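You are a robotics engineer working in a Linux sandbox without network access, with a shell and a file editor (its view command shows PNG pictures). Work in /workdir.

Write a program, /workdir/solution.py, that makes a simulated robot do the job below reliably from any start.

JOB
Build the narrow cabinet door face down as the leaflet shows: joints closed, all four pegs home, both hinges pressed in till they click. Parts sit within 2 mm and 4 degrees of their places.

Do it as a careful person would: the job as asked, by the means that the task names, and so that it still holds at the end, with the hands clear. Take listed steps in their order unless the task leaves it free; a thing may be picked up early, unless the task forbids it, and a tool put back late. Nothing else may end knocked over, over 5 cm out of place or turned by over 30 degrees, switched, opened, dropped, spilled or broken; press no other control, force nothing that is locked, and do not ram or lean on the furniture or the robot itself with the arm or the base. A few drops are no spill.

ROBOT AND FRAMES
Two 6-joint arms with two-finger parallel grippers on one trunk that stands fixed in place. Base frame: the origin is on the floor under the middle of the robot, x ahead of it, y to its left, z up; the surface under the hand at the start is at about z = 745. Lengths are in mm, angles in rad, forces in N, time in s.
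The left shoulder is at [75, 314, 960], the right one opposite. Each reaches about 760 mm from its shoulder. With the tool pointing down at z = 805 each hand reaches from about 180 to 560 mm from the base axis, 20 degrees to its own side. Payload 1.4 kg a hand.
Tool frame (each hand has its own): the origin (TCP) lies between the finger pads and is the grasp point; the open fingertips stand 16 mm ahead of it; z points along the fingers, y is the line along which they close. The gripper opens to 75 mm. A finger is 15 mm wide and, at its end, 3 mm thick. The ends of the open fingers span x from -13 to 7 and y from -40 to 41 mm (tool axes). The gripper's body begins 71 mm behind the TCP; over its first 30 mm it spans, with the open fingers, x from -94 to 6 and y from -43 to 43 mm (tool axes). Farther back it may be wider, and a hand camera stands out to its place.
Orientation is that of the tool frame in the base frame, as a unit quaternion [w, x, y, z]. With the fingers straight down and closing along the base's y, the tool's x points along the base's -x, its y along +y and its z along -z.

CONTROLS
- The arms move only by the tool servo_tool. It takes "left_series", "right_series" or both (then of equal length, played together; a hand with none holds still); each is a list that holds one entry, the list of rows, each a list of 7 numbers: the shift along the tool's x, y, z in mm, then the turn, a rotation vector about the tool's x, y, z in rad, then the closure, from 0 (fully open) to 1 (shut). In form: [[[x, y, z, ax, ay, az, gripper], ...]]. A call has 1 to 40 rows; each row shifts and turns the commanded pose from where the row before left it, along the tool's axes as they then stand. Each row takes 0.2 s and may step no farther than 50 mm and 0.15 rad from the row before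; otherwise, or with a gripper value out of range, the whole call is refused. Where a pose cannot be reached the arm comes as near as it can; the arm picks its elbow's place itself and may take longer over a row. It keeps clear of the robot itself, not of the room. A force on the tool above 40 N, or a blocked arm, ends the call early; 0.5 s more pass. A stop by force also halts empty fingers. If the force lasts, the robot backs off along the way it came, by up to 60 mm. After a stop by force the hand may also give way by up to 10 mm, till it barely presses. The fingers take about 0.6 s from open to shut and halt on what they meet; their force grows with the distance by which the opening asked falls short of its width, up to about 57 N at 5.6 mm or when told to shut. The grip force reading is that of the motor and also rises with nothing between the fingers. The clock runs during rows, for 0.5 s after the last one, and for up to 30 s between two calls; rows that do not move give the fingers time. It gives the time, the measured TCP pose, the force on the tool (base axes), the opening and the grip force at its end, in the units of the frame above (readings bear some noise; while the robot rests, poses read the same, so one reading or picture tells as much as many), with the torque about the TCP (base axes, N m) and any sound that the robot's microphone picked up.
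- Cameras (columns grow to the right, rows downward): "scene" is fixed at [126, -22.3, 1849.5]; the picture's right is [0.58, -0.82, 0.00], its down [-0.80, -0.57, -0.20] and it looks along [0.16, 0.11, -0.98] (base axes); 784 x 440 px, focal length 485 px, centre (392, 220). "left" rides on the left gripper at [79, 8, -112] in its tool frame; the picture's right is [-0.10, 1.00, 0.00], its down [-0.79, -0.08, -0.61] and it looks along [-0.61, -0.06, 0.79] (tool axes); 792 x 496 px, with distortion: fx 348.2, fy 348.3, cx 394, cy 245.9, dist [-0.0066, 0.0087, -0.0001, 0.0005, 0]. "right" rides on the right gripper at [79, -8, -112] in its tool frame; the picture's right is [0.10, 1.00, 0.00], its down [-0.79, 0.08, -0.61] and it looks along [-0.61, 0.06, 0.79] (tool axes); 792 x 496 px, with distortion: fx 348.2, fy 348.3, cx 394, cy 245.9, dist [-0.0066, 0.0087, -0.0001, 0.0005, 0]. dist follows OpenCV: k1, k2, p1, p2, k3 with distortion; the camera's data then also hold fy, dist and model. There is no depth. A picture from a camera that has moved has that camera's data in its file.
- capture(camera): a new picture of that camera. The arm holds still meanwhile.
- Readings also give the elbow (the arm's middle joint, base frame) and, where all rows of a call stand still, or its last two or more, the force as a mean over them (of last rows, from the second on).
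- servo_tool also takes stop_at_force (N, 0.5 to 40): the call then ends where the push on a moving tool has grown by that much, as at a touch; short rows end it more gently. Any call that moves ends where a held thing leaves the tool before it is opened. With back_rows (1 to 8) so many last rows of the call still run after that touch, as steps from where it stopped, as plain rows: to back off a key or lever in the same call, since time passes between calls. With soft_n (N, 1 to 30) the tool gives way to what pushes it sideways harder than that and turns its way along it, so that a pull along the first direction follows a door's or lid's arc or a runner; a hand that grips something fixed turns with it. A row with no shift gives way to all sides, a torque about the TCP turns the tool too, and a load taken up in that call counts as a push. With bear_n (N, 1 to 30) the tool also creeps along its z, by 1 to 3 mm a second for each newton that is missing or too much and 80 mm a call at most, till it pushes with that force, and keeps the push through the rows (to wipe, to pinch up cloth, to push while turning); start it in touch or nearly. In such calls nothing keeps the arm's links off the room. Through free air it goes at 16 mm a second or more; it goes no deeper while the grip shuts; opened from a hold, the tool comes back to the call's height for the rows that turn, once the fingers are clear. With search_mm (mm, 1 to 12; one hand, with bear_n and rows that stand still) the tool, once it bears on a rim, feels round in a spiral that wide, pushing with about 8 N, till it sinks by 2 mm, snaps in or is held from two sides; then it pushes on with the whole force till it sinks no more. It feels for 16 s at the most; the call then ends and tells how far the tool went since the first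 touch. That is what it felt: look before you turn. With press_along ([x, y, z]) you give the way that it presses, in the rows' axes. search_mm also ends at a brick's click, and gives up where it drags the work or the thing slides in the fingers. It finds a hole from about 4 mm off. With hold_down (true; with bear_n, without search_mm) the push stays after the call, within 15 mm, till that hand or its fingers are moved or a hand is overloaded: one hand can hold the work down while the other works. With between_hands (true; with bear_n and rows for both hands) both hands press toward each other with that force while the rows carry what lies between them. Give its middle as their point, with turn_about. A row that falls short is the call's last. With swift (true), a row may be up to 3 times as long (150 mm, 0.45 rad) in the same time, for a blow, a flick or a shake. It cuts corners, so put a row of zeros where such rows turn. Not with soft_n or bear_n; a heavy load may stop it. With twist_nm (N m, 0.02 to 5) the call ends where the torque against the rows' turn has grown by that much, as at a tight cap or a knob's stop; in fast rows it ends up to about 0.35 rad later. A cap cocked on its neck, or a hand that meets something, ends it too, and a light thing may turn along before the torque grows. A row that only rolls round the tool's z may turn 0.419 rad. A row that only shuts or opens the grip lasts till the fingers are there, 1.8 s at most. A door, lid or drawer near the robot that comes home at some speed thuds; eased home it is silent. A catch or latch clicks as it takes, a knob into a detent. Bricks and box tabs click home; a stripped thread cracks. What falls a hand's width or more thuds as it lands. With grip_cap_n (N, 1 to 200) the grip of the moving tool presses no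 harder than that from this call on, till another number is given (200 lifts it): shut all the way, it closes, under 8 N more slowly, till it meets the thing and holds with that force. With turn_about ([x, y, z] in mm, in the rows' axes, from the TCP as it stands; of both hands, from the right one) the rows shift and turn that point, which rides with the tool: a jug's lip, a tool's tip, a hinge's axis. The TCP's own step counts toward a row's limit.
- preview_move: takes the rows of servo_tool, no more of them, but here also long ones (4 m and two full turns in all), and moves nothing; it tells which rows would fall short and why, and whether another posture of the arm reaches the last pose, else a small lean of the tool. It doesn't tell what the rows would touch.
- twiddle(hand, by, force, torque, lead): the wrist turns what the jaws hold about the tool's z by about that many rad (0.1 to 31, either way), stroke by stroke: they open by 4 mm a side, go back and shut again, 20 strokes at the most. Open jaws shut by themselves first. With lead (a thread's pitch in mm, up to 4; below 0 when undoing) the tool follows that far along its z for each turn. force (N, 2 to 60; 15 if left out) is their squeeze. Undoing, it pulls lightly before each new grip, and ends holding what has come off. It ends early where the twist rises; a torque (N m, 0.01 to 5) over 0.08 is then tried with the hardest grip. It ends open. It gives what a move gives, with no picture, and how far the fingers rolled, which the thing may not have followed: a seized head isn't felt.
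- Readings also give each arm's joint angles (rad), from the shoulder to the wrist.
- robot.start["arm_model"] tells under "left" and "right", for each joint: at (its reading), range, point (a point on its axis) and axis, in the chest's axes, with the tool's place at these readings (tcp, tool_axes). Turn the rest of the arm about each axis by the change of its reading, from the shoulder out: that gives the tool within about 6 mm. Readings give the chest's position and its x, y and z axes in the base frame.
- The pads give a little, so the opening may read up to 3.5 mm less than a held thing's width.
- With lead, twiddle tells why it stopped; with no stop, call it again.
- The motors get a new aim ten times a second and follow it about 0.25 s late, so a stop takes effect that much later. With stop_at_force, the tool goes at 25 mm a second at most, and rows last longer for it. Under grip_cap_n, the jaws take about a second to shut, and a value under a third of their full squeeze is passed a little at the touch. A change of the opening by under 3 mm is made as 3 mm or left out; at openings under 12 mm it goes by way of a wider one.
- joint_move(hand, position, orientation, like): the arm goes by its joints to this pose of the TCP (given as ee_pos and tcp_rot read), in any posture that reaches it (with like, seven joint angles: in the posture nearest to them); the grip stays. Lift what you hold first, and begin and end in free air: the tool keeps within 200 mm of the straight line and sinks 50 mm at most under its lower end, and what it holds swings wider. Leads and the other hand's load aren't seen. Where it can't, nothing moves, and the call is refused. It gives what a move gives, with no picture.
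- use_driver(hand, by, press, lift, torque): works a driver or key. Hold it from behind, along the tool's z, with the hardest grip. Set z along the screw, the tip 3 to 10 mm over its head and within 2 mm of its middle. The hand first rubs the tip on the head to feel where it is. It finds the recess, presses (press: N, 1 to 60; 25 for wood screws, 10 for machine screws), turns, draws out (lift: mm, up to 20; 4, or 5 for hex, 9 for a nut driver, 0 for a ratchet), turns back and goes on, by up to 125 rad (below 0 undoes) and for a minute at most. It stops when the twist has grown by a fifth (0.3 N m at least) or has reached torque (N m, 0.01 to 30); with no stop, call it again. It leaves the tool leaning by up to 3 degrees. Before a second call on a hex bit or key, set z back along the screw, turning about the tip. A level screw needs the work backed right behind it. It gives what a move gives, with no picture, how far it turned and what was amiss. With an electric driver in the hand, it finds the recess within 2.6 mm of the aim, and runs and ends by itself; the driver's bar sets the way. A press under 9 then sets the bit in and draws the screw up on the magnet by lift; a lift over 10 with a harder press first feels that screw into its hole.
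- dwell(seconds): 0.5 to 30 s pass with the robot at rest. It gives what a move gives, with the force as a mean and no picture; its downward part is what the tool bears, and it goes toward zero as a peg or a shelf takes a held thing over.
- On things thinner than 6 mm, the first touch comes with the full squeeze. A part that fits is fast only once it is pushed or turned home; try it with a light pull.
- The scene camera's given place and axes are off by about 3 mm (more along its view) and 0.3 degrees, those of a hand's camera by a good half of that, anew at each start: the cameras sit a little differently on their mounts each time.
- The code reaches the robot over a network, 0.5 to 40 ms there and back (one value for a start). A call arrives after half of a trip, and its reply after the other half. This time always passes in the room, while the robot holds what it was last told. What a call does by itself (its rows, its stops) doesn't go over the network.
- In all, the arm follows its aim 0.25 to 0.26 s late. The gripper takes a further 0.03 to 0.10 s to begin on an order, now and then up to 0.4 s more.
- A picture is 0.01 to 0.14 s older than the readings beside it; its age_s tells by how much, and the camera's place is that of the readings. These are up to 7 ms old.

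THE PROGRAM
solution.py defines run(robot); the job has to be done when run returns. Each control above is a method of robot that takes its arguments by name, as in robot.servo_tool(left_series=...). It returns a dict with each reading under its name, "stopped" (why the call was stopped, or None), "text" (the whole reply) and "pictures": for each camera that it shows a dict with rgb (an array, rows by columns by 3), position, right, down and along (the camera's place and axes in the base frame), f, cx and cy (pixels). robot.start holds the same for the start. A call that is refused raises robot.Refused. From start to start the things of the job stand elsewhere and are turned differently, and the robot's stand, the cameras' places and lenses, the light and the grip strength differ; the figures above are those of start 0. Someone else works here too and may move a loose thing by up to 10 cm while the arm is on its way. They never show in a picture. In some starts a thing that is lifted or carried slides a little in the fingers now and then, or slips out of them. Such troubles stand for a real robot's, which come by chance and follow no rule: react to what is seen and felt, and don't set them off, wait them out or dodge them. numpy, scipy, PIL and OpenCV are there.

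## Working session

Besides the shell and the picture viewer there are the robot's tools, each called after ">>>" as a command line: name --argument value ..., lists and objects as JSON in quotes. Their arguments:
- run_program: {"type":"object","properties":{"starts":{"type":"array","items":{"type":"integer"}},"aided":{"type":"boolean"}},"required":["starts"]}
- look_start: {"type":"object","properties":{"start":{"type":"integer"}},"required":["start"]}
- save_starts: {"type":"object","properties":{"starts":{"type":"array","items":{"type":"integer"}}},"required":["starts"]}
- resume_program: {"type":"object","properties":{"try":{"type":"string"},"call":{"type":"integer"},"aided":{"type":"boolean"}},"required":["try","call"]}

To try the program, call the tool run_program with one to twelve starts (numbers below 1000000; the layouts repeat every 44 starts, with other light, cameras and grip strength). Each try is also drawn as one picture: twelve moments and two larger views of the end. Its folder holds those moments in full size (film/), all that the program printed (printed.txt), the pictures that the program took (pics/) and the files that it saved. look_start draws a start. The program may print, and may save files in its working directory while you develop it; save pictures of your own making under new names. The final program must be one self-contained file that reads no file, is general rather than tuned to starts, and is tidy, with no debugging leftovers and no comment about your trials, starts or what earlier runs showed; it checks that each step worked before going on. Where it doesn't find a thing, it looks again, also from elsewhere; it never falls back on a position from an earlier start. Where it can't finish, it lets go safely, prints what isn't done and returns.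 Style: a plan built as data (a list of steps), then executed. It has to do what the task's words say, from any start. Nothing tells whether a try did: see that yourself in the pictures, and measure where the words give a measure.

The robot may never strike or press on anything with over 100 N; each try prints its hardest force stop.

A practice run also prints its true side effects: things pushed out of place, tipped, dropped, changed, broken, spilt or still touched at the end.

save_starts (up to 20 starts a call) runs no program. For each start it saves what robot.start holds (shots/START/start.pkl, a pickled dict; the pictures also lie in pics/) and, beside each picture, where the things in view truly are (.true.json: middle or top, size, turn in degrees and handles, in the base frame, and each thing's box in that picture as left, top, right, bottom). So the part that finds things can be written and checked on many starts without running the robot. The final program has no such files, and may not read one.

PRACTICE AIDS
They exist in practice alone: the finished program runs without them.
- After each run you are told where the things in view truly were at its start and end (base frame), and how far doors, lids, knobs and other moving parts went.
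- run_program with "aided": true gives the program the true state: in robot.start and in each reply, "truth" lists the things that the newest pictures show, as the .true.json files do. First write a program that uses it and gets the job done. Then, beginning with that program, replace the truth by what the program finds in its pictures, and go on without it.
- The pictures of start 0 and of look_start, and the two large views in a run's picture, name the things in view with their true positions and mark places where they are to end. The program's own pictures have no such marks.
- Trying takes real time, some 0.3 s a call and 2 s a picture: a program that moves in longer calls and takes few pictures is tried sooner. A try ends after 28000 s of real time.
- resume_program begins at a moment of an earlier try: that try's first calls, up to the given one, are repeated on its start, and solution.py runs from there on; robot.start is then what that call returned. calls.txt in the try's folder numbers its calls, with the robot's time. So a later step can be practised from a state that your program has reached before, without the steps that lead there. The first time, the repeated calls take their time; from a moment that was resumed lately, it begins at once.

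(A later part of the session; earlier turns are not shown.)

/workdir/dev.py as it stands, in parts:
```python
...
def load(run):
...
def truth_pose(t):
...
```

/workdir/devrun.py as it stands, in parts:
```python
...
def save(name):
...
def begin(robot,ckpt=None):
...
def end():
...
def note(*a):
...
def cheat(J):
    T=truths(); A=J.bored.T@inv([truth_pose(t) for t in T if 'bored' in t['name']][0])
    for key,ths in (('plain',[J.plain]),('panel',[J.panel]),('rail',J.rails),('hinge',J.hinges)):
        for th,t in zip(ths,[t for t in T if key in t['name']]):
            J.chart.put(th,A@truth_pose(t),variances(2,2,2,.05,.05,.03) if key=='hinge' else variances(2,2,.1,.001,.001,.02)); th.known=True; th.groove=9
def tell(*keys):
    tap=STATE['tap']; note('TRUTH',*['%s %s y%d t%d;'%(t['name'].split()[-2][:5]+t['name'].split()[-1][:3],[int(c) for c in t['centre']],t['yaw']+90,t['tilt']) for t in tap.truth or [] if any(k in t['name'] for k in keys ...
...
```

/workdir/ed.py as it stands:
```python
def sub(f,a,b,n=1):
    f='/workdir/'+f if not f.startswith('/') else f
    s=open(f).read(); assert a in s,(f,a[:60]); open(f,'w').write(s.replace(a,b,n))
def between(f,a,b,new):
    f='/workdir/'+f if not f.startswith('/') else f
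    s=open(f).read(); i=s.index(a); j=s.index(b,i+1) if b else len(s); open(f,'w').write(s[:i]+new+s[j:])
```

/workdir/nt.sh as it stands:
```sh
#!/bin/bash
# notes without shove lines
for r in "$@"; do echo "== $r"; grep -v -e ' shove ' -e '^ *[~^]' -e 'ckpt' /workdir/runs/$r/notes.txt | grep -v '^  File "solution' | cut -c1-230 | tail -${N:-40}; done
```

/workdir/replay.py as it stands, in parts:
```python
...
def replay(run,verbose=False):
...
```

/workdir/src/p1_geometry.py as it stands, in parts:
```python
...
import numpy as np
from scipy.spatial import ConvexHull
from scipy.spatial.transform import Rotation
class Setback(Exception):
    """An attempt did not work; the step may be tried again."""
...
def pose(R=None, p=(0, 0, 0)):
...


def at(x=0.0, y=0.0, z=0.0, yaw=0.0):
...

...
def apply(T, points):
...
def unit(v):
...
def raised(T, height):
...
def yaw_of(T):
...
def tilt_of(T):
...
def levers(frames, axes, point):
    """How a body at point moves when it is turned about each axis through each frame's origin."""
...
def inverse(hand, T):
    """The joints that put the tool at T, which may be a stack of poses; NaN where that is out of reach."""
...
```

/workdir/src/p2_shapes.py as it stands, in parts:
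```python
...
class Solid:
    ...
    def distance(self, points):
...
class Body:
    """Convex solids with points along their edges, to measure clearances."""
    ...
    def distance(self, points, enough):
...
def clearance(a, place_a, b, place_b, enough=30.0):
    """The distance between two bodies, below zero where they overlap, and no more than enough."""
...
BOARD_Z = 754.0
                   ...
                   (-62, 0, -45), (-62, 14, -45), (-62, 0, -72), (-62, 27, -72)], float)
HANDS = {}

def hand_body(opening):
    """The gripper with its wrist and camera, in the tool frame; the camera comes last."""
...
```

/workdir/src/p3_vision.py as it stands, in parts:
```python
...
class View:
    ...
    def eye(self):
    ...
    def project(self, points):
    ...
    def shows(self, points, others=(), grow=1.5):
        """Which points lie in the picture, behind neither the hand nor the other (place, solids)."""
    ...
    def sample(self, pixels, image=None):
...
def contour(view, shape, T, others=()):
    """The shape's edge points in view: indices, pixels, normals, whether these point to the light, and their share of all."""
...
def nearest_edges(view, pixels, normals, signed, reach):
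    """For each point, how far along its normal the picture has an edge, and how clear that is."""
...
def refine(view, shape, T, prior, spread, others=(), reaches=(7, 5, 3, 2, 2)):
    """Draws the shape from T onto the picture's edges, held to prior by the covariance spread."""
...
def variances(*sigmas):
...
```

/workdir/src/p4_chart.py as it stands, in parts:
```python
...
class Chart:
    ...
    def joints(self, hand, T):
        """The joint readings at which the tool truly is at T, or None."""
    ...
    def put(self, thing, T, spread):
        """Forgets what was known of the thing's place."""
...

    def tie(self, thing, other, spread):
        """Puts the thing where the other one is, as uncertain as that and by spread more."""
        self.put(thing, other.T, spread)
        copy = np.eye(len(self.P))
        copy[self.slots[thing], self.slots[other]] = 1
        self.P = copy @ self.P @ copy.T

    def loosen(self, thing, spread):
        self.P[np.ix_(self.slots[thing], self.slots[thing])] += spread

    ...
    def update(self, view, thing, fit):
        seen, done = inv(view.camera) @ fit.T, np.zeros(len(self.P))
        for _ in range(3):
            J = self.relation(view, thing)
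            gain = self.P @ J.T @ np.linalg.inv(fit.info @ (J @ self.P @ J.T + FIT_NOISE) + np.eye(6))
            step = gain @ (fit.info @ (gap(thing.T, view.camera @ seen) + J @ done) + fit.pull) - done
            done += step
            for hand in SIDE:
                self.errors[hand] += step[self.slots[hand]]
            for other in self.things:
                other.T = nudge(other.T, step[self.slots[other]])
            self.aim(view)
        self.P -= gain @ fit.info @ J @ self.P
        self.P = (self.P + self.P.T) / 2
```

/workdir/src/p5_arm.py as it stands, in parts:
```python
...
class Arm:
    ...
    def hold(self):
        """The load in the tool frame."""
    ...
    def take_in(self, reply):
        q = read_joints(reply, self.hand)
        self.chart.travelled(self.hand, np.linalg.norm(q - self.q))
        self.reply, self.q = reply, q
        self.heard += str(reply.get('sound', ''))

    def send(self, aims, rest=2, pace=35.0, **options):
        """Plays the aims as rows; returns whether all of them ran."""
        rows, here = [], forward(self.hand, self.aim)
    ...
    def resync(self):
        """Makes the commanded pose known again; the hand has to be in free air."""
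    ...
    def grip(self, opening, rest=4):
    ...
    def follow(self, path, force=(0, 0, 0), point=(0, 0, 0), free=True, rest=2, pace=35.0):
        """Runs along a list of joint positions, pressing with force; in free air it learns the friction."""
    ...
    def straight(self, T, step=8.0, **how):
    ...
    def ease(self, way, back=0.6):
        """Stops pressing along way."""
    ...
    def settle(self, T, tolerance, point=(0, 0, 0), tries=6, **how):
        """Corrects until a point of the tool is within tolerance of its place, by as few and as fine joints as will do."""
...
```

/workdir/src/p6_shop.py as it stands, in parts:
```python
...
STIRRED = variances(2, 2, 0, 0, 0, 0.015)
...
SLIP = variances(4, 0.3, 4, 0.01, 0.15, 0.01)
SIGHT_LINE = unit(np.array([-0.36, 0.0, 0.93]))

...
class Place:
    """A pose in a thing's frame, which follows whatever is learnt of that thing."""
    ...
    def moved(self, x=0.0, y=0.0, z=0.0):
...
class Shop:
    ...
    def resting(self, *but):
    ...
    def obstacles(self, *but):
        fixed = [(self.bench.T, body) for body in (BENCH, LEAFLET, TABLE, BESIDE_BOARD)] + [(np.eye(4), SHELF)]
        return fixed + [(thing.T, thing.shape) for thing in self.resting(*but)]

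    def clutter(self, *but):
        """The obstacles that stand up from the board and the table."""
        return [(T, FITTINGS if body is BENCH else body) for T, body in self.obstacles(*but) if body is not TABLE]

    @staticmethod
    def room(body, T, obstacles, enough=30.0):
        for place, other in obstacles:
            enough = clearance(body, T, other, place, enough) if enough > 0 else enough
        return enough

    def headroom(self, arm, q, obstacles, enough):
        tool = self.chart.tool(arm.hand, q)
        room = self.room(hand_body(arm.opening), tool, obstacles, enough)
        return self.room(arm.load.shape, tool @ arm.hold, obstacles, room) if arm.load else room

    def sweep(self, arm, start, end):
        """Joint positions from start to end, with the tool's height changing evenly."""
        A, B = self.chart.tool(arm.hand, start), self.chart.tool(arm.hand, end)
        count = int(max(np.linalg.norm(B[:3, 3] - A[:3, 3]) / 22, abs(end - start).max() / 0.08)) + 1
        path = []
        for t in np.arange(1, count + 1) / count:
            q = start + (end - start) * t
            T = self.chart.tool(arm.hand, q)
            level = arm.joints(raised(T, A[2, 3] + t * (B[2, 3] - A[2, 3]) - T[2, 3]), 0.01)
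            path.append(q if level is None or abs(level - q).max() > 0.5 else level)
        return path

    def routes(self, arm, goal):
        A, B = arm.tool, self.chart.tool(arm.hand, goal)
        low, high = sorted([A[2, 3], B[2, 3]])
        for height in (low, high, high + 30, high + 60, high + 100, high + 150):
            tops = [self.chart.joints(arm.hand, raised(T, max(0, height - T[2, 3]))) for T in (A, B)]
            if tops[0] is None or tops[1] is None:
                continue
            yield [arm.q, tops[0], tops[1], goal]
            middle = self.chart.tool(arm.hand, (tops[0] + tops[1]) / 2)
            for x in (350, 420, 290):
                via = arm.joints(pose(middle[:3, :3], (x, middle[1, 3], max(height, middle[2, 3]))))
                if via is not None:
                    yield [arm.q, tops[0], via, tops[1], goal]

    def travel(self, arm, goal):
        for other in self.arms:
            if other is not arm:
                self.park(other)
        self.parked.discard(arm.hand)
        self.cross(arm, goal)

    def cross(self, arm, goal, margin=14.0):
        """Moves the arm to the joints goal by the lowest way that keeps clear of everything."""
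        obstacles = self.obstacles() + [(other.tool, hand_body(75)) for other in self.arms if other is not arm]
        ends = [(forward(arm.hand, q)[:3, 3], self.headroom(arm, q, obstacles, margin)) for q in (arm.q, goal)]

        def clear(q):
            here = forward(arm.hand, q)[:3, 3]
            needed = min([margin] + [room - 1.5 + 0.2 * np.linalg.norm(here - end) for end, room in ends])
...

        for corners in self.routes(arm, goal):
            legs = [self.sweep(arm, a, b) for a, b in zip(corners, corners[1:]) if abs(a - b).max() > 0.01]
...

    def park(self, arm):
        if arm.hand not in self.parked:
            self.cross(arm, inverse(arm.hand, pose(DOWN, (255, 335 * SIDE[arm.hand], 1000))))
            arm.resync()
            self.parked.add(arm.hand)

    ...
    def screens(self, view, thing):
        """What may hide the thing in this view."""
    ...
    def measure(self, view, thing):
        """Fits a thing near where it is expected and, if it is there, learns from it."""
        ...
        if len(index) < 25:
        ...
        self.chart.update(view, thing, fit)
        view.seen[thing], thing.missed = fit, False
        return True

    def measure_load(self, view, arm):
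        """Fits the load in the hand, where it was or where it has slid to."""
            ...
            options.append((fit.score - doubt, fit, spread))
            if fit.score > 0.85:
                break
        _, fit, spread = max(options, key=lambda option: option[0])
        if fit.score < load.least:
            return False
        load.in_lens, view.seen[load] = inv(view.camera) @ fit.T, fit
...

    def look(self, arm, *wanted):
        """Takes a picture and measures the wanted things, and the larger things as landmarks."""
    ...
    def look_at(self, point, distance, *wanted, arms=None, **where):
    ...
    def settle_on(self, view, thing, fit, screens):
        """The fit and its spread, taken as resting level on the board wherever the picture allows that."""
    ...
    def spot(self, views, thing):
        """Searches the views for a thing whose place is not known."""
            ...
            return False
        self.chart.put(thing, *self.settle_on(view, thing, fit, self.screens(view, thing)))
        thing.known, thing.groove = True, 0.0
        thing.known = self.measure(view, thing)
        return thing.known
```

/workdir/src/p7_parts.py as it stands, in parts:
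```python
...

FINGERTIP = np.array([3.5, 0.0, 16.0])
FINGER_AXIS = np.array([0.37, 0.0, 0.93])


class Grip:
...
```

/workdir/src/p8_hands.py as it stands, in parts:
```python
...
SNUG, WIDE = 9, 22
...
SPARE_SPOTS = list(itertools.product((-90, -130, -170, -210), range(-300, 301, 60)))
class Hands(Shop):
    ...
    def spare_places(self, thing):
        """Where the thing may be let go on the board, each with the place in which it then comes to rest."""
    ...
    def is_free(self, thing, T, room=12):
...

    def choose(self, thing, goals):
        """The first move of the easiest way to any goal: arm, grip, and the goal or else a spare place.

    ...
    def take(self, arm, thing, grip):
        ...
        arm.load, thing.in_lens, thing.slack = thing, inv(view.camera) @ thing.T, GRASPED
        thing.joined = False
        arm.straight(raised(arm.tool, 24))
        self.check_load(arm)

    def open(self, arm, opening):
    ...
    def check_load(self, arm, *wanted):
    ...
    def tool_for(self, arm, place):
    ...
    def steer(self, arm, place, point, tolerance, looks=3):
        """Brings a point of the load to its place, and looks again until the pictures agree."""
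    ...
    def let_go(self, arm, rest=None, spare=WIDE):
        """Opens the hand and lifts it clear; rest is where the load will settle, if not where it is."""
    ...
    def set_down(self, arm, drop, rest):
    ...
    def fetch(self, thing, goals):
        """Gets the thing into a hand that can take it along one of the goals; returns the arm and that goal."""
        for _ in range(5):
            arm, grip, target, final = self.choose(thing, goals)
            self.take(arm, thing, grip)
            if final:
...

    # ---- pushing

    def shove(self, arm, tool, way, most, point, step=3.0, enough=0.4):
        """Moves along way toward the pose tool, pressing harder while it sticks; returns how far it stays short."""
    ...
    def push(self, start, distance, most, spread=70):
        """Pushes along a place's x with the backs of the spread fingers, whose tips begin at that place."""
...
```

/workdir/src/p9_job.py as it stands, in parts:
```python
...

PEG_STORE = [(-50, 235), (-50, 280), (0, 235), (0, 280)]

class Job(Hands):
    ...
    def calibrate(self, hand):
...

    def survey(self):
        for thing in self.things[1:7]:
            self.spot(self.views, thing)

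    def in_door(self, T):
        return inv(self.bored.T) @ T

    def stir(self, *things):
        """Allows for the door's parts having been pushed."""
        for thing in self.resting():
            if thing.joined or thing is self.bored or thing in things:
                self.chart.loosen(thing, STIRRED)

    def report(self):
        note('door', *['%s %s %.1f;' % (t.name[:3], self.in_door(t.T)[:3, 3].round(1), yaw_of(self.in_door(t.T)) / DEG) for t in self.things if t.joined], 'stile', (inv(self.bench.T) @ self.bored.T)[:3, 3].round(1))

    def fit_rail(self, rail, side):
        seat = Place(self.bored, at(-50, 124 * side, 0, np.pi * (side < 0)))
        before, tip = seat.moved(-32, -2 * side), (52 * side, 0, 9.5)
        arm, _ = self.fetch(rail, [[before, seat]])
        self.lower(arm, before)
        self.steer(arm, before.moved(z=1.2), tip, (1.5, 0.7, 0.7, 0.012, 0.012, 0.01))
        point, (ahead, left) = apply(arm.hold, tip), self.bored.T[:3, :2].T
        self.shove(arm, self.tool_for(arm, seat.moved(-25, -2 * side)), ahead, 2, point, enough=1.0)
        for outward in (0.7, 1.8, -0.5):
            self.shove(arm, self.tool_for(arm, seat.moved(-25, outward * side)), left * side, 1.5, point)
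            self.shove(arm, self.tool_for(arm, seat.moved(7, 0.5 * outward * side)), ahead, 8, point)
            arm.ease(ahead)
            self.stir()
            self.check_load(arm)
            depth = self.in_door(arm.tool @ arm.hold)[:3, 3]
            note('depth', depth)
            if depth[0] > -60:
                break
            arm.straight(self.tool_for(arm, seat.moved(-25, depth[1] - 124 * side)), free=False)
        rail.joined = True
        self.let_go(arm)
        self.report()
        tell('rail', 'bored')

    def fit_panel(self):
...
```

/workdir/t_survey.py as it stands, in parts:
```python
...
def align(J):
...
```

View /workdir/v/a.png

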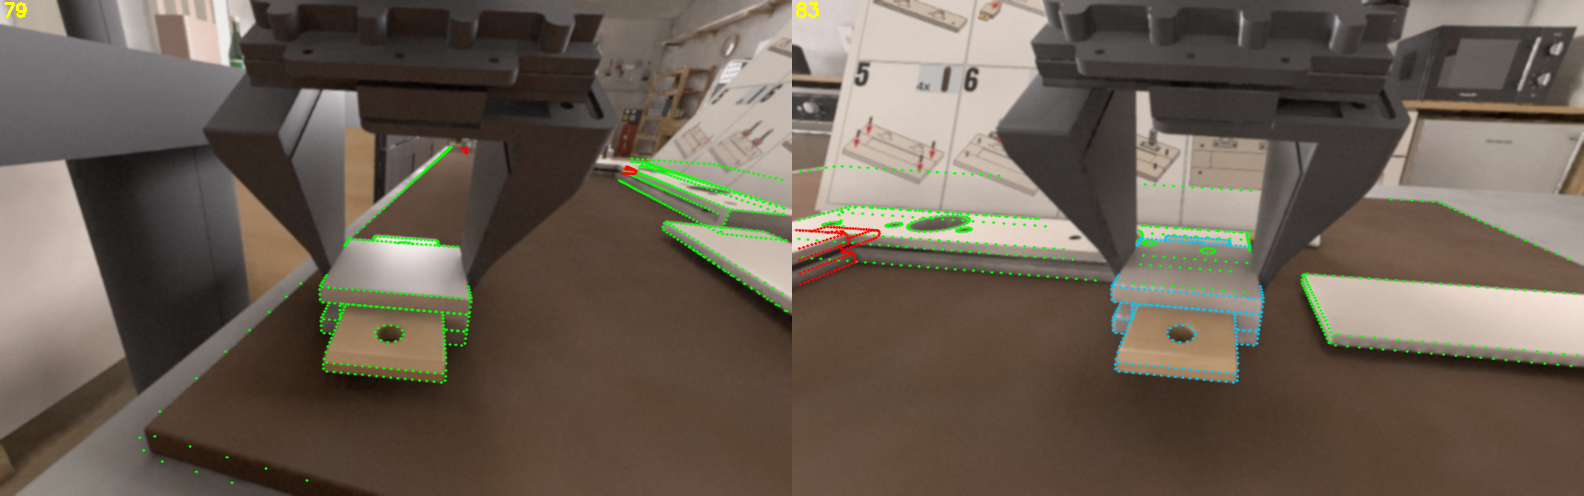

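```bash
cd /workdir && python3 - <<'EOF'
from ed import *
f='src/p6_shop.py'
sub(f,"        if fit.score < load.least:\n","        if fit.score < 0.3:\n")
sub(f,"            if fit.score > 0.85:\n","            if fit.score > 0.8:\n")
sub(f,"for height in (low, high, high + 30, high + 60, high + 100, high + 150):","for height in [low] * bool(arm.load) + [high + more for more in (0, 30, 60, 100, 150)]:")
sub(f,"yield [arm.q, tops[0], tops[1], goal]","yield [arm.q, tops[0], tops[1], goal]")
sub(f,'''            self.cross(arm, inverse(arm.hand, pose(DOWN, (255, 335 * SIDE[arm.hand], 1000))))
            arm.resync()
''','''            self.cross(arm, inverse(arm.hand, pose(DOWN, (255, 335 * SIDE[arm.hand], 1000))))
            arm.resync()
''')
sub(f,'''        view.seen[thing], thing.missed = fit, False
''','''        view.seen[thing], thing.missed = fit, False
        if thing.shape is RAIL and not thing.joined:
            self.read_groove(view, thing, screens)
''')
sub(f,'''    def measure_load(''','''    @staticmethod
    def read_groove(view, rail, screens):
        """A rail's grooved edge has a dark band; turns the rail about if the band is on the other side."""
        side = np.sign(apply(inv(rail.T), view.eye)[1])
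        points = apply(rail.T, [[(x, 26 * side, z) for x in range(-20, 21, 2)] for z in (16, 9.5, 3)])
        shown, pixels = view.shows(points.reshape(-1, 3), screens, 3).reshape(3, -1).all(0), view.project(points)
        height = np.linalg.norm(pixels[0, 10] - pixels[2, 10])
        if shown.sum() >= 8 and height >= 9:
            upper, middle, lower = np.log(np.median(view.sample(pixels)[:, shown], 1) + 1)
            rail.groove += side * min(height, 18) / 12 * np.clip((middle - (upper + lower) / 2 + 0.1) / 0.1, -1, 1)
            if rail.groove < 0:
                rail.T, rail.groove = rail.T @ at(yaw=np.pi), -rail.groove

    def measure_load(''')
sub(f,'''        self.chart.put(thing, *self.settle_on(view, thing, fit, self.screens(view, thing)))
        thing.known, thing.groove = True, 0.0
        thing.known = self.measure(view, thing)
        return thing.known
''','''        self.chart.put(thing, *self.settle_on(view, thing, fit, self.screens(view, thing)))
        thing.known, thing.groove = True, 0.0
        thing.known = self.measure(view, thing)
        return thing.known

    def inspect(self, thing, distance=230, toward=OVER_THE_SHOULDER, unlike=()):
        return self.look_at(apply(thing.T, thing.shape.middle), distance + 0.5 * thing.shape.radius, thing, toward=unit(toward), unlike=unlike)

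    def find(self, thing):
        """Looks for a thing where it last was, then around there, then all over the bench."""
        views = []
        if thing.known:
            self.chart.loosen(thing, variances(4, 4, 0.1, 0.001, 0.001, 0.04))
            for toward in (OVER_THE_SHOULDER, (-0.3, 0.5, 1), (-0.3, -0.5, 1)):
                thing.known = True
                views.append(self.inspect(thing, 280, np.array(toward), views))
                if thing in views[-1].seen:
                    return
                thing.known = thing.joined = False
                if self.spot(views[-1:], thing):
                    return
        for x, y, toward in SEARCH:
            if self.spot([self.look_at(apply(self.bench.T, (x, y, 10)), 290, toward=unit(np.array(toward)))], thing):
                return
        raise Setback('the %s is not to be found' % thing.name)
''')
sub(f,"SIGHT_LINE =","""OVER_THE_SHOULDER = np.array([-0.45, 0.0, 1.0])
SEARCH = [(x, y, (-0.3, 0.4 * lean, 1)) for lean in (0, 1, -1) for x, y in
          ((-200, 300), (-40, 350), (90, 330), (-200, 100), (-60, 150), (-200, -100), (-60, -120), (-200, -300), (-50, -300))]
SIGHT_LINE =""")
f='src/p8_hands.py'
sub(f,'''        thing.joined = False
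        arm.straight(raised(arm.tool, 24))
        self.check_load(arm)
''','''        if not thing.joined:
            arm.straight(raised(arm.tool, 24))
            self.check_load(arm)
''')
sub(f,'''            arm, grip, target, final = self.choose(thing, goals)
''','''            arm, grip, target, final = self.choose(thing, goals, 0 if thing.joined else 3)
''')
sub(f,"def choose(self, thing, goals):","def choose(self, thing, goals, most):")
sub(f,"            for _ in range(3):\n                down","            for _ in range(most):\n                down")
sub(f,'''    # ---- pushing
''','''    def move_aside(self, thing, zone):
        """Sets the thing down on a spare spot outside a zone of the bench."""
        rests = [Place(self.bench, rest) for drop, rest in self.spare_places(thing) if drop is rest]
        goals = [[rest] for rest in rests if clearance(thing.shape, rest.offset, zone, np.eye(4), 12) >= 12 and self.is_free(thing, rest.T, 25)]
        arm, (rest,) = self.fetch(thing, goals)
        self.set_down(arm, rest, rest)

    def unload(self, arm):
        """Leaves what the hand holds where it rests, or else on the nearest free spot."""
        thing, here = arm.load, inv(self.bench.T) @ arm.tool @ arm.hold
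        if thing.joined:
            return self.let_go(arm, spare=5)
        rest = min((rest for rest, _ in thing.rests), key=lambda rest: abs(rest[2, 2] - here[2, 2]))
        heading = np.arctan2(here[1, 2], here[0, 2]) if thing.shape is PEG and tilt_of(rest) else yaw_of(here)
        for x, y in sorted([tuple(here[:2, 3])] + SPARE_SPOTS, key=lambda spot: np.linalg.norm(spot - here[:2, 3])):
            place = Place(self.bench, at(x, y, 0, heading) @ rest)
            tool = self.tool_for(arm, place)
            if self.is_free(thing, place.T, 8) and arm.joints(tool) is not None and \\
                    self.room(hand_body(arm.opening + SNUG), tool, self.obstacles(), 1) > -1:
                return self.set_down(arm, place, place)
        raise Setback('no room to set the %s down' % thing.name)

    def free_hands(self):
        """After a setback: sets down what is held, notes what was lost, and lifts the hands clear."""
        for arm in self.arms:
            if arm.hand in self.parked:
                continue
            arm.ease(-UP, 0)
            if arm.load and arm.opening > arm.load.grips[0].width - 5.5:
                self.unload(arm)
            elif arm.load:
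                lost, arm.load = arm.load, None
                lost.missed = True
            if arm.opening < 74 and arm.closure > 0.95:
                arm.grip(arm.opening + SNUG)
            above = raised(arm.tool, max(0, BOARD_Z + 85 - apply(arm.tool, FINGERTIP)[2]))
            if arm.joints(above, 0.01) is not None:
                arm.straight(above, free=False)

    # ---- pushing
''')
sub('src/p5_arm.py','''        self.heard += str(reply.get('sound', ''))
''','''        self.heard += str(reply.get('sound', ''))
        if self.load:
            self.load.T = self.tool @ self.hold
''')
between('src/p9_job.py','    def survey(self):',None,'''    def survey(self):
        for hand in ('right', 'left'):
            self.calibrate(hand)
        for peg, (x, y) in zip(self.pegs, PEG_STORE):
            self.chart.tie(peg, self.bench, variances(1, 1, 0.3, 0.01, 0.01, 0.001), at(x, y))
            peg.known = True
        for thing in [self.panel, self.plain] + self.rails + self.hinges:
            self.spot(self.views, thing)

    def refresh(self):
        for thing in self.things:
            if thing.missed or not thing.known:
                note('find', thing.name)
                self.find(thing)

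    def in_door(self, T):
        return inv(self.bored.T) @ T

    def stir(self):
        """Allows for the door's parts having been pushed."""
        for thing in self.resting():
            if thing.joined or thing is self.bored:
                self.chart.loosen(thing, STIRRED)

    def report(self):
        note('door', *['%s %s %.1f;' % (t.name[:3], self.in_door(t.T)[:3, 3].round(1), yaw_of(self.in_door(t.T)) / DEG) for t in self.things if t.joined], 'stile', (inv(self.bench.T) @ self.bored.T)[:3, 3].round(1))

    def make_room(self, xs, ys, *but):
        zone = Body([box(xs, ys, (0, 80))], 10)
        for thing in self.resting(self.bored, *but):
            if not thing.joined and clearance(thing.shape, thing.T, zone, self.bored.T, 1) < 0:
                self.move_aside(thing, DOOR_ZONE)

    def off(self, thing, seat):
        """How far a thing lies from its seat, along the door's axes."""
        return gap(seat.offset, self.in_door(thing.T))

    def rail_seat(self, side):
        return Place(self.bored, at(-50, 124 * side, 0, np.pi * (side < 0)))

    def rail_for(self, side):
        return min(self.rails, key=lambda rail: np.linalg.norm(self.off(rail, self.rail_seat(side))[:2]) + 1000 * (
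            rail.joined and self.in_door(rail.T)[1, 3] * side < 0))

    def rail_home(self, side):
        return (abs(self.off(self.rail_for(side), self.rail_seat(side))) < (1.6, 1.5, 2, 0.05, 0.05, 0.035)).all()

    def fit_rail(self, side):
        rail, seat = self.rail_for(side), self.rail_seat(side)
        before, tip = seat.moved(-32, -2 * side), (52 * side, 0, 9.5)
        self.make_room((-145, -26), (80 * side, 168 * side), rail)
        views = []
        while rail.groove < 1.2 and not rail.joined and len(views) < 4:
            side_on = rail.T[:3, 1] * (-1) ** len(views) * -np.sign(rail.T[0, 1] + 1e-9)
            views.append(self.inspect(rail, 170, side_on + UP, views))
        arm, _ = self.fetch(rail, [[before, seat]])
        if not rail.joined:
            self.lower(arm, before)
            self.steer(arm, before.moved(z=1.2), tip, (1.5, 0.7, 0.7, 0.012, 0.012, 0.01))
        point, (ahead, left) = apply(arm.hold, tip), self.bored.T[:3, :2].T
        rail.joined = True
        arm.straight(self.tool_for(arm, seat.moved(-25, -2 * side)), 3.0, free=False, pace=4.0)
        for outward in (0.7, 1.8, -0.5):
            self.shove(arm, self.tool_for(arm, seat.moved(-25, outward * side)), left * side, 1.5, point)
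            self.shove(arm, self.tool_for(arm, seat.moved(7, 0.5 * outward * side)), ahead, 8, point)
            arm.ease(ahead)
            self.stir()
            self.check_load(arm)
            off = gap(seat.offset, self.in_door(arm.tool @ arm.hold))
            note('depth', off)
            if off[0] > -10:
                break
            arm.straight(self.tool_for(arm, seat.moved(-25, off[1])), free=False)
        self.let_go(arm)
        self.report()
        tell('rail', 'bored')

    def panel_home(self):
        T = self.in_door(self.panel.T)
        return (abs(np.r_[T[:3, 3] - (-50, 0, 0), T[0, 1]]) < (2.5, 2.5, 2, 0.03)).all()

    def fit_panel(self):
        goals = [[Place(self.bored, at(x, 0, 0, yaw)) for x in (-110, -72)] for yaw in (0, np.pi)]
        self.make_room((-162, -26), (-112, 112), self.panel)
        arm, (before, inside) = self.fetch(self.panel, goals)
        if self.panel.joined:
            arm.straight(self.tool_for(arm, before.moved(z=0.5)), 4.0, free=False, pace=6.0)
        else:
            self.lower(arm, before)
        self.steer(arm, before.moved(z=1.2), (0, 0, 9), (1.5, 0.7, 0.7, 0.004, 0.012, 0.008))
        ahead = self.bored.T[:3, 0]
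        arm.straight(self.tool_for(arm, before.moved(z=-0.5)), free=False)
        self.panel.joined = True
        self.shove(arm, self.tool_for(arm, inside.moved(z=-0.5)), ahead, 3, arm.hold[:3, 3], enough=2)
        arm.ease(ahead)
        self.stir()
        self.let_go(arm, spare=6)
        self.report()
        x = self.in_door(self.panel.T)[0, 3]
        arm = self.push(Place(self.bored, at(x - 29.5 - 10, 0, 4)), -50 - x + 12, 4)
        self.chart.put(self.panel, self.bored.T @ at(-50, 0, 0), variances(6, 2, 0.1, 0.001, 0.001, 0.02))
        self.stir()
        self.look(arm, self.panel)
        self.report()
        tell('rail', 'bored', 'panel')

    def stile_home(self):
        return (abs(self.off(self.plain, Place(self.bored, at(-100, 0, 0, np.pi)))) < (1.6, 2, 2, 0.05, 0.05, 0.01)).all()

    def fit_stile(self):
        self.make_room((-182, -74), (-160, 160), self.plain)
        arm, _ = self.fetch(self.plain, [[Place(self.bored, at(x, 0, 0, np.pi)) for x in (-132, -116)]])
        tips = [apply(self.in_door(rail.T), (-52 * np.sign(self.in_door(rail.T)[0, 0]), 0, 0)) for rail in self.rails]
        note('tips', tips)
        seat = Place(self.bored, at(-100, np.mean(tips, 0)[1], 0, np.pi))
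        before, inside = seat.moved(-32), seat.moved(-16)
        if self.plain.joined:
            arm.straight(self.tool_for(arm, before.moved(z=0.5)), 4.0, free=False, pace=6.0)
        else:
            self.lower(arm, before)
        self.steer(arm, before.moved(z=1.2), (0, 0, 9), (1.5, 0.4, 0.7, 0.005, 0.012, 0.005))
        ahead = self.bored.T[:3, 0]
        self.plain.joined = True
        for aside in (0, 1, -1, 2, -2):
            arm.settle(self.tool_for(arm, seat.moved(-30, aside, 0.3)), (1.5, 0.4, 0.8, 0.006, 0.015, 0.006), arm.hold[:3, 3], free=False)
            self.shove(arm, self.tool_for(arm, inside.moved(y=aside, z=-0.3)), ahead, 4, arm.hold[:3, 3], enough=1)
            arm.ease(ahead)
            self.stir()
            self.check_load(arm)
            T = self.in_door(arm.tool @ arm.hold)
            note('depth', T[:3, 3], yaw_of(T) / DEG)
            self.report()
            if T[0, 3] > -119:
                break
        self.let_go(arm, spare=5)
        self.report()
        x = self.in_door(self.plain.T)[0, 3]
        arm = self.push(Place(self.bored, at(x - 26 - 12, 0, 4)), -100 - x + 18, 12)
        self.chart.put(self.plain, seat.T, variances(6, 2, 0.1, 0.001, 0.001, 0.02))
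        self.stir()
        self.look(arm, self.plain)
        self.report()
        tell('rail', 'stile', 'panel')

    def carry_out(self, name, done, do, *args, tries=4):
        for _ in range(tries):
            try:
                self.refresh()
                if done(self, *args):
                    return True
                do(self, *args)
            except Setback as trouble:
                note('SETBACK %s: %s' % (name, trouble))
                self.free_hands()
        return done(self, *args)


PLAN = [('left rail', Job.rail_home, Job.fit_rail, 1),
        ('right rail', Job.rail_home, Job.fit_rail, -1),
        ('panel', Job.panel_home, Job.fit_panel),
        ('plain stile', Job.stile_home, Job.fit_stile)]
''')
sub('src/p9_job.py',"PEG_STORE =","DOOR_ZONE = Body([box((-185, 30), (-168, 168), (0, 80))], 10)\nPEG_STORE =")
between('src/p4_chart.py','    def tie(','    def loosen','''    def tie(self, thing, other, spread, offset=np.eye(4)):
        """Puts the thing at an offset from the other one, as uncertain as that and by spread more."""
        self.put(thing, other.T @ offset, spread)
        copy = np.eye(len(self.P))
        copy[np.ix_(self.slots[thing], self.slots[other])] = np.hstack([np.eye(6, 3), levers([other.T] * 3, np.eye(3), thing.T[:3, 3])])
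        self.P = copy @ self.P @ copy.T

''')
sub('devrun.py',"def tell(","""def survey(J):
    J.spot=lambda *a: None; J.survey(); del J.spot; cheat(J)
def tell(""")
sub('devrun.py',"th.known=True; th.groove=9","th.known=True")
EOF
cat > solution.py <<'EOF'
import sys; sys.path.insert(0,'/workdir')
from devrun import *
import cfg
def run(robot):
    J,tap=begin(robot,cfg.CKPT)
    try:
        if not cfg.CKPT:
            survey(J) if cfg.CHEAT else J.survey()
            save('s0')
        for k,step in enumerate(PLAN):
            if cfg.FIRST<=k<=cfg.LAST:
                note('STEP',step[0])
                if not J.carry_out(*step): note('FAILED',step[0]); break
                save('s%d'%(k+1))
    except Exception: note(traceback.format_exc())
    finally: end()
EOF
echo "CKPT=None; CHEAT=True; FIRST=0; LAST=99" > cfg.py
```

```text
(no output)
```

>>> run_program --starts '[0,25]' --aided true

```text
start 0: the program ran to its end; ended at 182 s after 96 calls; force stops 0; side effects: none; picture: runs/016_start0/film.png
truly, at the start (base frame, mm): bored stile middle [501.0, 46.0, 763.0], turned -90.0 degrees; plain stile middle [367.0, 427.0, 763.0], turned -6.0 degrees; door rail middle [266.0, -87.0, 763.0], turned -81.0 degrees; door rail middle [310.0, -289.0, 763.0], turned 90.0 degrees; raised door panel middle [455.0, -239.0, 760.0], turned -90.0 degrees; walnut peg middle [451.0, 326.0, 772.0], turned -90.0 degrees; walnut peg middle [451.0, 281.0, 772.0], turned -90.0 degrees; walnut peg middle [501.0, 326.0, 772.0], turned -90.0 degrees; walnut peg middle [501.0, 281.0, 772.0], turned -90.0 degrees; press-in hinge middle [290.0, 304.0, 790.0], turned -90.0 degrees; press-in hinge middle [224.0, 250.0, 760.0], turned -89.0 degrees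; door layout board middle [488.0, 46.0, 756.0], turned -90.0 degrees; cabinet door leaflet middle [651.0, 46.0, 887.0], turned -90.0 degrees
truly, at the end (base frame, mm): bored stile middle [506.0, 45.0, 763.0], turned -90.0 degrees; plain stile middle [367.0, 427.0, 763.0], turned -6.0 degrees; door rail middle [456.0, 169.0, 763.0], turned -90.0 degrees; door rail middle [310.0, -289.0, 763.0], turned 90.0 degrees; raised door panel middle [455.0, -239.0, 760.0], turned -90.0 degrees; walnut peg middle [451.0, 326.0, 772.0], turned -90.0 degrees; walnut peg middle [451.0, 281.0, 772.0], turned -90.0 degrees; walnut peg middle [501.0, 326.0, 772.0], turned -90.0 degrees; walnut peg middle [501.0, 281.0, 772.0], turned -90.0 degrees; press-in hinge middle [290.0, 304.0, 790.0], turned -90.0 degrees; press-in hinge middle [224.0, 250.0, 760.0], turned -89.0 degrees; door layout board middle [488.0, 46.0, 756.0], turned -90.0 degrees; cabinet door leaflet middle [651.0, 46.0, 887.0], turned -90.0 degrees; folded orange t-shirt middle [404.0, -531.0, 774.0], turned -89.0 degrees; folded orange t-shirt middle [412.0, -528.0, 754.0], turned -91.0 degrees

start 25: the program ran to its end; ended at 28 s after 10 calls; force stops 0; side effects: none; picture: runs/016_start25/film.png
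truly, at the start (base frame, mm): bored stile middle [601.0, 96.0, 763.0], turned -90.0 degrees; plain stile middle [496.0, 461.0, 763.0], turned 0.0 degrees; door rail middle [382.0, -84.0, 763.0], turned -170.0 degrees; door rail middle [368.0, -236.0, 763.0], turned -171.0 degrees; raised door panel middle [555.0, -189.0, 760.0], turned -90.0 degrees; walnut peg middle [551.0, 376.0, 772.0], turned -90.0 degrees; walnut peg middle [551.0, 331.0, 772.0], turned -90.0 degrees; walnut peg middle [601.0, 376.0, 772.0], turned -90.0 degrees; press-in hinge middle [391.0, 394.0, 766.0], turned -179.0 degrees; press-in hinge middle [491.0, 389.0, 766.0], turned 20.0 degrees; door layout board middle [588.0, 96.0, 756.0], turned -90.0 degrees
truly, at the end (base frame, mm): bored stile middle [601.0, 96.0, 763.0], turned -90.0 degrees; plain stile middle [496.0, 461.0, 763.0], turned 0.0 degrees; door rail middle [382.0, -84.0, 763.0], turned -170.0 degrees; door rail middle [368.0, -236.0, 763.0], turned -171.0 degrees; raised door panel middle [555.0, -189.0, 760.0], turned -90.0 degrees; walnut peg middle [551.0, 376.0, 772.0], turned -90.0 degrees; walnut peg middle [551.0, 331.0, 772.0], turned -90.0 degrees; walnut peg middle [601.0, 376.0, 772.0], turned -90.0 degrees; walnut peg middle [601.0, 331.0, 772.0], turned -90.0 degrees; press-in hinge middle [391.0, 394.0, 766.0], turned -179.0 degrees; press-in hinge middle [491.0, 389.0, 766.0], turned 20.0 degrees; door layout board middle [588.0, 96.0, 756.0], turned -90.0 degrees; cabinet door leaflet middle [751.0, 96.0, 887.0], turned -90.0 degrees
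```

```bash
cd /workdir && N=22 ./nt.sh 016_start0 016_start25; python3 show.py 016_start25 -l 0 90; rm -f v/a.png; python3 show.py 016_start25 4 6 8 10
```

```text
== 016_start0
[32] STEP left rail
[36] SETBACK left rail: the rail is not where it was
[38] find rail
[44] SETBACK left rail: the rail is not where it was
[46] find rail
[85] depth [ 0.42 -0.09 -0.13 -0.    0.   -0.  ]
[88] door rai [-49.6 124.   -0.1] 0.0; stile [5.1 0.  0. ]
[88] TRUTH boredsti [506, 45, 763] y0 t0; doorrai [456, 169, 763] y0 t0; doorrai [310, -289, 763] y180 t0;
[88] STEP right rail
[88] SETBACK right rail: no clear way for the left arm
[90] SETBACK right rail: no clear way for the left arm
[92] SETBACK right rail: no clear way for the left arm
[94] SETBACK right rail: no clear way for the left arm
[96] FAILED right rail
== 016_start25
[10] Traceback (most recent call last):
    survey(J) if cfg.CHEAT else J.survey()
  File "/workdir/devrun.py", line 75, in survey
    J.spot=lambda *a: None; J.survey(); del J.spot; cheat(J)
  File "/workdir/src/p9_job.py", line 51, in survey
    self.calibrate(hand)
  File "/workdir/src/p9_job.py", line 47, in calibrate
    self.views.append(self.look_at(self.on_bench(x, y), 330, arms=[arm], toward=unit(np.array([-0.3, 0, 1.0]))))
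  File "/workdir/src/p6_shop.py", line 254, in look_at
    raise Setback('no place to look from')
p1_geometry.Setback: no place to look from

4 r 
6 r bor:0.85 ben:0.92
8 r bor:0.88 ben:0.83
10 r bor:0.89 ben:0.71
```

View /workdir/v/a.png

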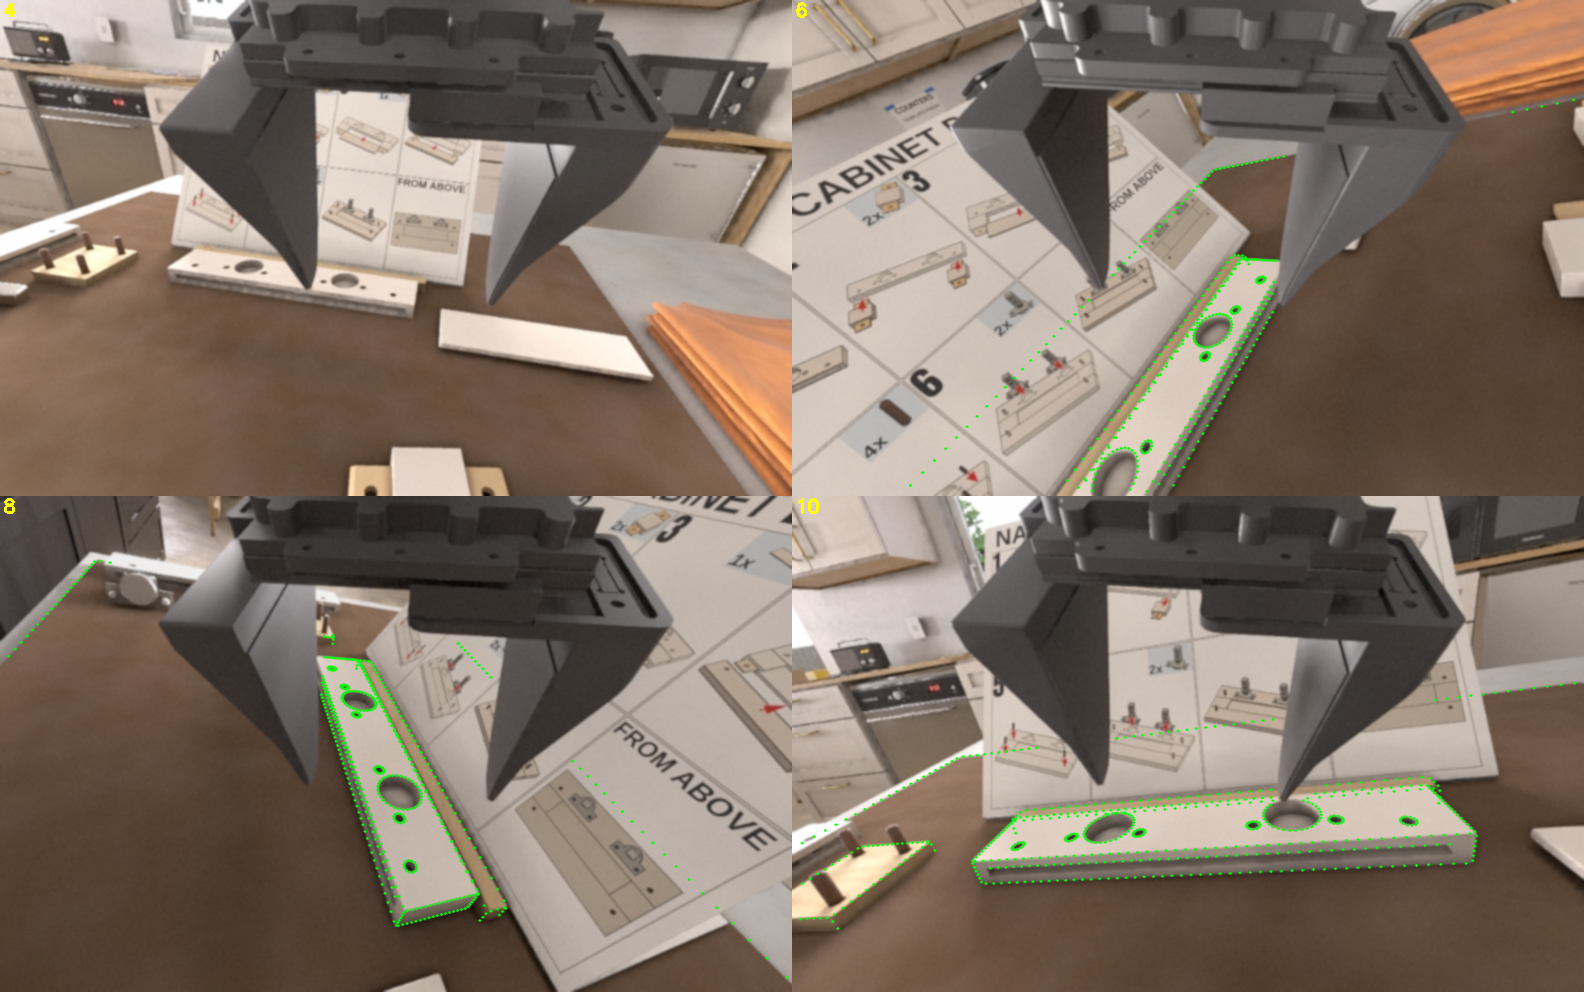

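```bash
cd /workdir && python3 - <<'EOF'
from ed import *
f='src/p6_shop.py'
between(f,'    def routes(','    def travel(','''    def waypoints(self, arm, goal):
        """Joint positions over and behind both ends of a move and in between, with the ends first."""
        A, B = arm.tool, self.chart.tool(arm.hand, goal)
        middle = self.chart.tool(arm.hand, (arm.q + goal) / 2)
        tools = [at(x=-back, z=up) @ T for T in (A, B) for back in (0, 50, 110) for up in (0, 25, 60, 110, 170) if back or up]
        tools += [raised(T, max(A[2, 3], B[2, 3]) - T[2, 3]) for T in (A, B)]
        tools += [pose(middle[:3, :3], (x, middle[1, 3], BOARD_Z + z)) for x in (290, 350, 420) for z in (50, 80, 130, 200)]
        return [arm.q, goal] + [q for q in (arm.joints(T, 0.03) for T in tools) if q is not None]

    def route_costs(self, arm, nodes):
        """Short ways are cheap; an empty hand keeps high over whatever may have been moved, a full one keeps low."""
        tips = np.array([apply(self.chart.tool(arm.hand, q), FINGERTIP) for q in nodes])
        across = np.linalg.norm(tips[:, None, :2] - tips[:, :2], axis=2) + 60 * abs(np.array(nodes)[:, None] - nodes).max(2)
        height = tips[:, 2] - BOARD_Z
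        dislike = np.maximum(height - 60, 0) / 40 if arm.load else np.maximum(95 - height, 0) / 12
        return 25 + abs(height[:, None] - height) + across * (1 + np.maximum(dislike[:, None], dislike))

''')
between(f,'        for corners in self.routes(','    def park(','''        nodes = self.waypoints(arm, goal)
        costs, legs = self.route_costs(arm, nodes), {}
        for k in range(2, len(nodes)):
            if not clear(nodes[k]):
                costs[k] = costs[:, k] = np.inf
        while True:
            length, before = dijkstra(costs, indices=0, return_predecessors=True)
            if np.isinf(length[1]):
                raise Setback('no clear way for the %s arm' % arm.hand)
            way = [1]
            while way[0]:
                way.insert(0, before[way[0]])
            for a, b in zip(way, way[1:]):
                if (a, b) not in legs:
                    legs[a, b] = self.sweep(arm, nodes[a], nodes[b])
                    if not all(clear(q) for q in legs[a, b]):
                        costs[a, b] = np.inf
                        break
            else:
                return arm.follow([q for a, b in zip(way, way[1:]) for q in legs[a, b] + [nodes[b]]])

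''')
sub('src/p1_geometry.py',"from scipy.spatial import ConvexHull","from scipy.sparse.csgraph import dijkstra\nfrom scipy.spatial import ConvexHull")
sub('src/p7_parts.py','''FINGERTIP = np.array([3.5, 0.0, 16.0])
FINGER_AXIS = np.array([0.37, 0.0, 0.93])

''','')
sub('src/p2_shapes.py','''HANDS = {}''','''FINGERTIP = np.array([3.5, 0.0, 16.0])
FINGER_AXIS = np.array([0.37, 0.0, 0.93])
HANDS = {}''')
EOF
python3 show.py 016_start0 -l 33 62; rm -f v/a.png; python3 show.py 016_start0 34 36 42 44 -s 0.8
```

```text
34 l bor:0.87 pan:0.82 rai:0.58 rai:0.64 ben:0.62
36 l pan:0.93 rai:0.51 ben:0.78
40 l bor:0.94 pla:0.75 pan:0.97 rai:0.73 rai:0.67 hin:0.49 hin:0.53 ben:0.80
42 l pan:0.96 rai:0.72 rai:0.56 ben:0.81
44 l bor:0.77 ben:0.44
48 l bor:0.95 pla:0.76 pan:0.98 rai:0.72 rai:0.65 hin:0.54 hin:0.55 ben:0.87
50 l pan:0.96 rai:0.71 rai:0.58 ben:0.81
52 l bor:0.78 pan:0.60 rai:0.71 ben:0.60
56 l bor:0.78 pan:0.76 rai:0.64 ben:0.30
58 l bor:0.76 pan:0.97 *rai:0.65 rai:0.52 ben:0.85
60 l bor:0.87 *rai:0.59 ben:0.83
```

View /workdir/v/a.png

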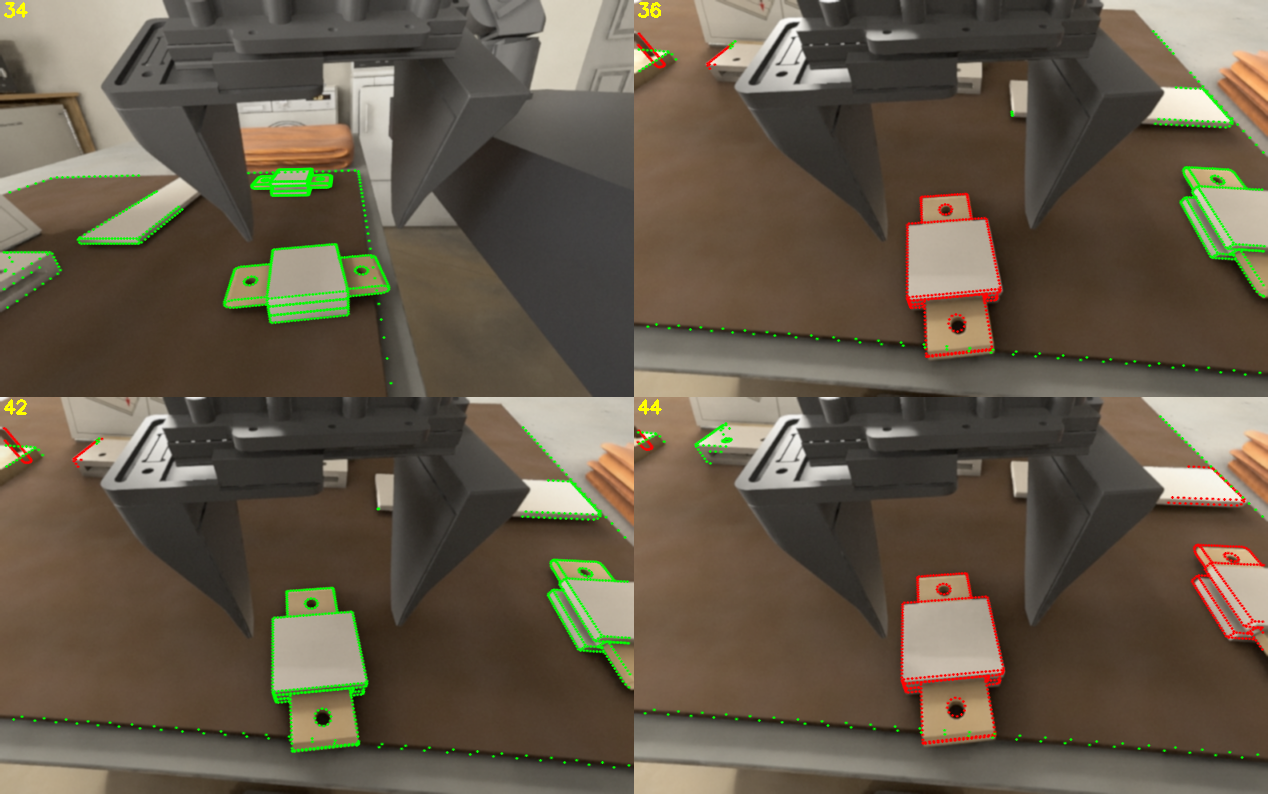

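```bash
cd /workdir && cat > t_dims.py <<'EOF'
from t_survey import *
rows={}
def add(key,view,thing,J,boxes):
    sh,T=thing.shape,thing.T
    idx,px,n,sg,_=contour(view,sh,T,J.screens(view,thing))
    if len(idx)<10: return
    off,st=nearest_edges(view,px,n,sg,3.5)
    P=sh.edge[idx]; W=apply(T,P)
    mv=np.stack([((view.project(W+0.1*T[:3,a])-px)*n).sum(1)*10 for a in range(3)],1)
    for bi,b in enumerate(boxes):
        lo,hi=b.corners.min(0),b.corners.max(0); on=abs(b.distance(P))<0.01
        A=np.c_[mv*(abs(P-lo)<.01),mv*(abs(P-hi)<.01)]
        k=on&(st>0.7)&(np.linalg.norm(W-view.eye,axis=1)<450)
        rows.setdefault((key,bi),[]).append(np.c_[A[k],off[k]])
for run in sys.argv[1:]:
    J=replay(run); A=align(J)
    t=[t for t in J.truth.values() if 'panel' in t['name'] and 'door' in t['name']][0]
    J.chart.put(J.panel,A@truth_pose(t),variances(2,2,.1,.001,.001,.02)); J.panel.known=True
    for v in J.all: J.chart.aim(v); J.measure(v,J.panel)
    for v in J.all:
        J.chart.aim(v)
        # re-register on the bench itself
        f=refine(v,BENCH,J.bench.T,J.bench.T,variances(.5,.5,.5,.002,.002,.002),J.screens(v,J.bench),(3,2,2))
        v.camera=J.bench.T@inv(f.T)@v.camera
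        add('bench',v,J.bench,J,BENCH.solids); add('panel',v,J.panel,J,PANEL.solids)
for k,r in rows.items():
    r=np.vstack(r); A,b=r[:,:6],r[:,6]; w=np.ones(len(b))
    for _ in range(10):
        x=np.linalg.solve(A.T@(A*w[:,None])+np.eye(6),A.T@(w*b)); w=1/(1+((b-A@x)/.6)**2)**2
    print(k,'lo',x[:3],'hi',x[3:],'n',(A!=0).sum(0))
EOF
python3 t_dims.py 011_start0 $(cd runs; ls -d 012_*)
```

```text
('bench', 0) lo [ 0.07 -0.15  0.84] hi [ 0.33 -0.02 -0.16] n [1343  184  604   96  632 1617]
('bench', 1) lo [ 1.66 -0.1   0.  ] hi [ 0.02 -0.   -0.14] n [ 171  228    0 2631  254 2846]
('bench', 2) lo [ 0.08 -0.01  0.  ] hi [ 0.16  0.22 -0.  ] n [ 717  671    0  595  723 2338]
('panel', 0) lo [-0.1  -0.23  0.3 ] hi [0.05 0.16 0.16] n [3867  395 2680 1920 1943 4981]
('panel', 1) lo [-0.    0.    0.21] hi [0.47 0.43 0.  ] n [ 3  0 47  3 47  0]
```

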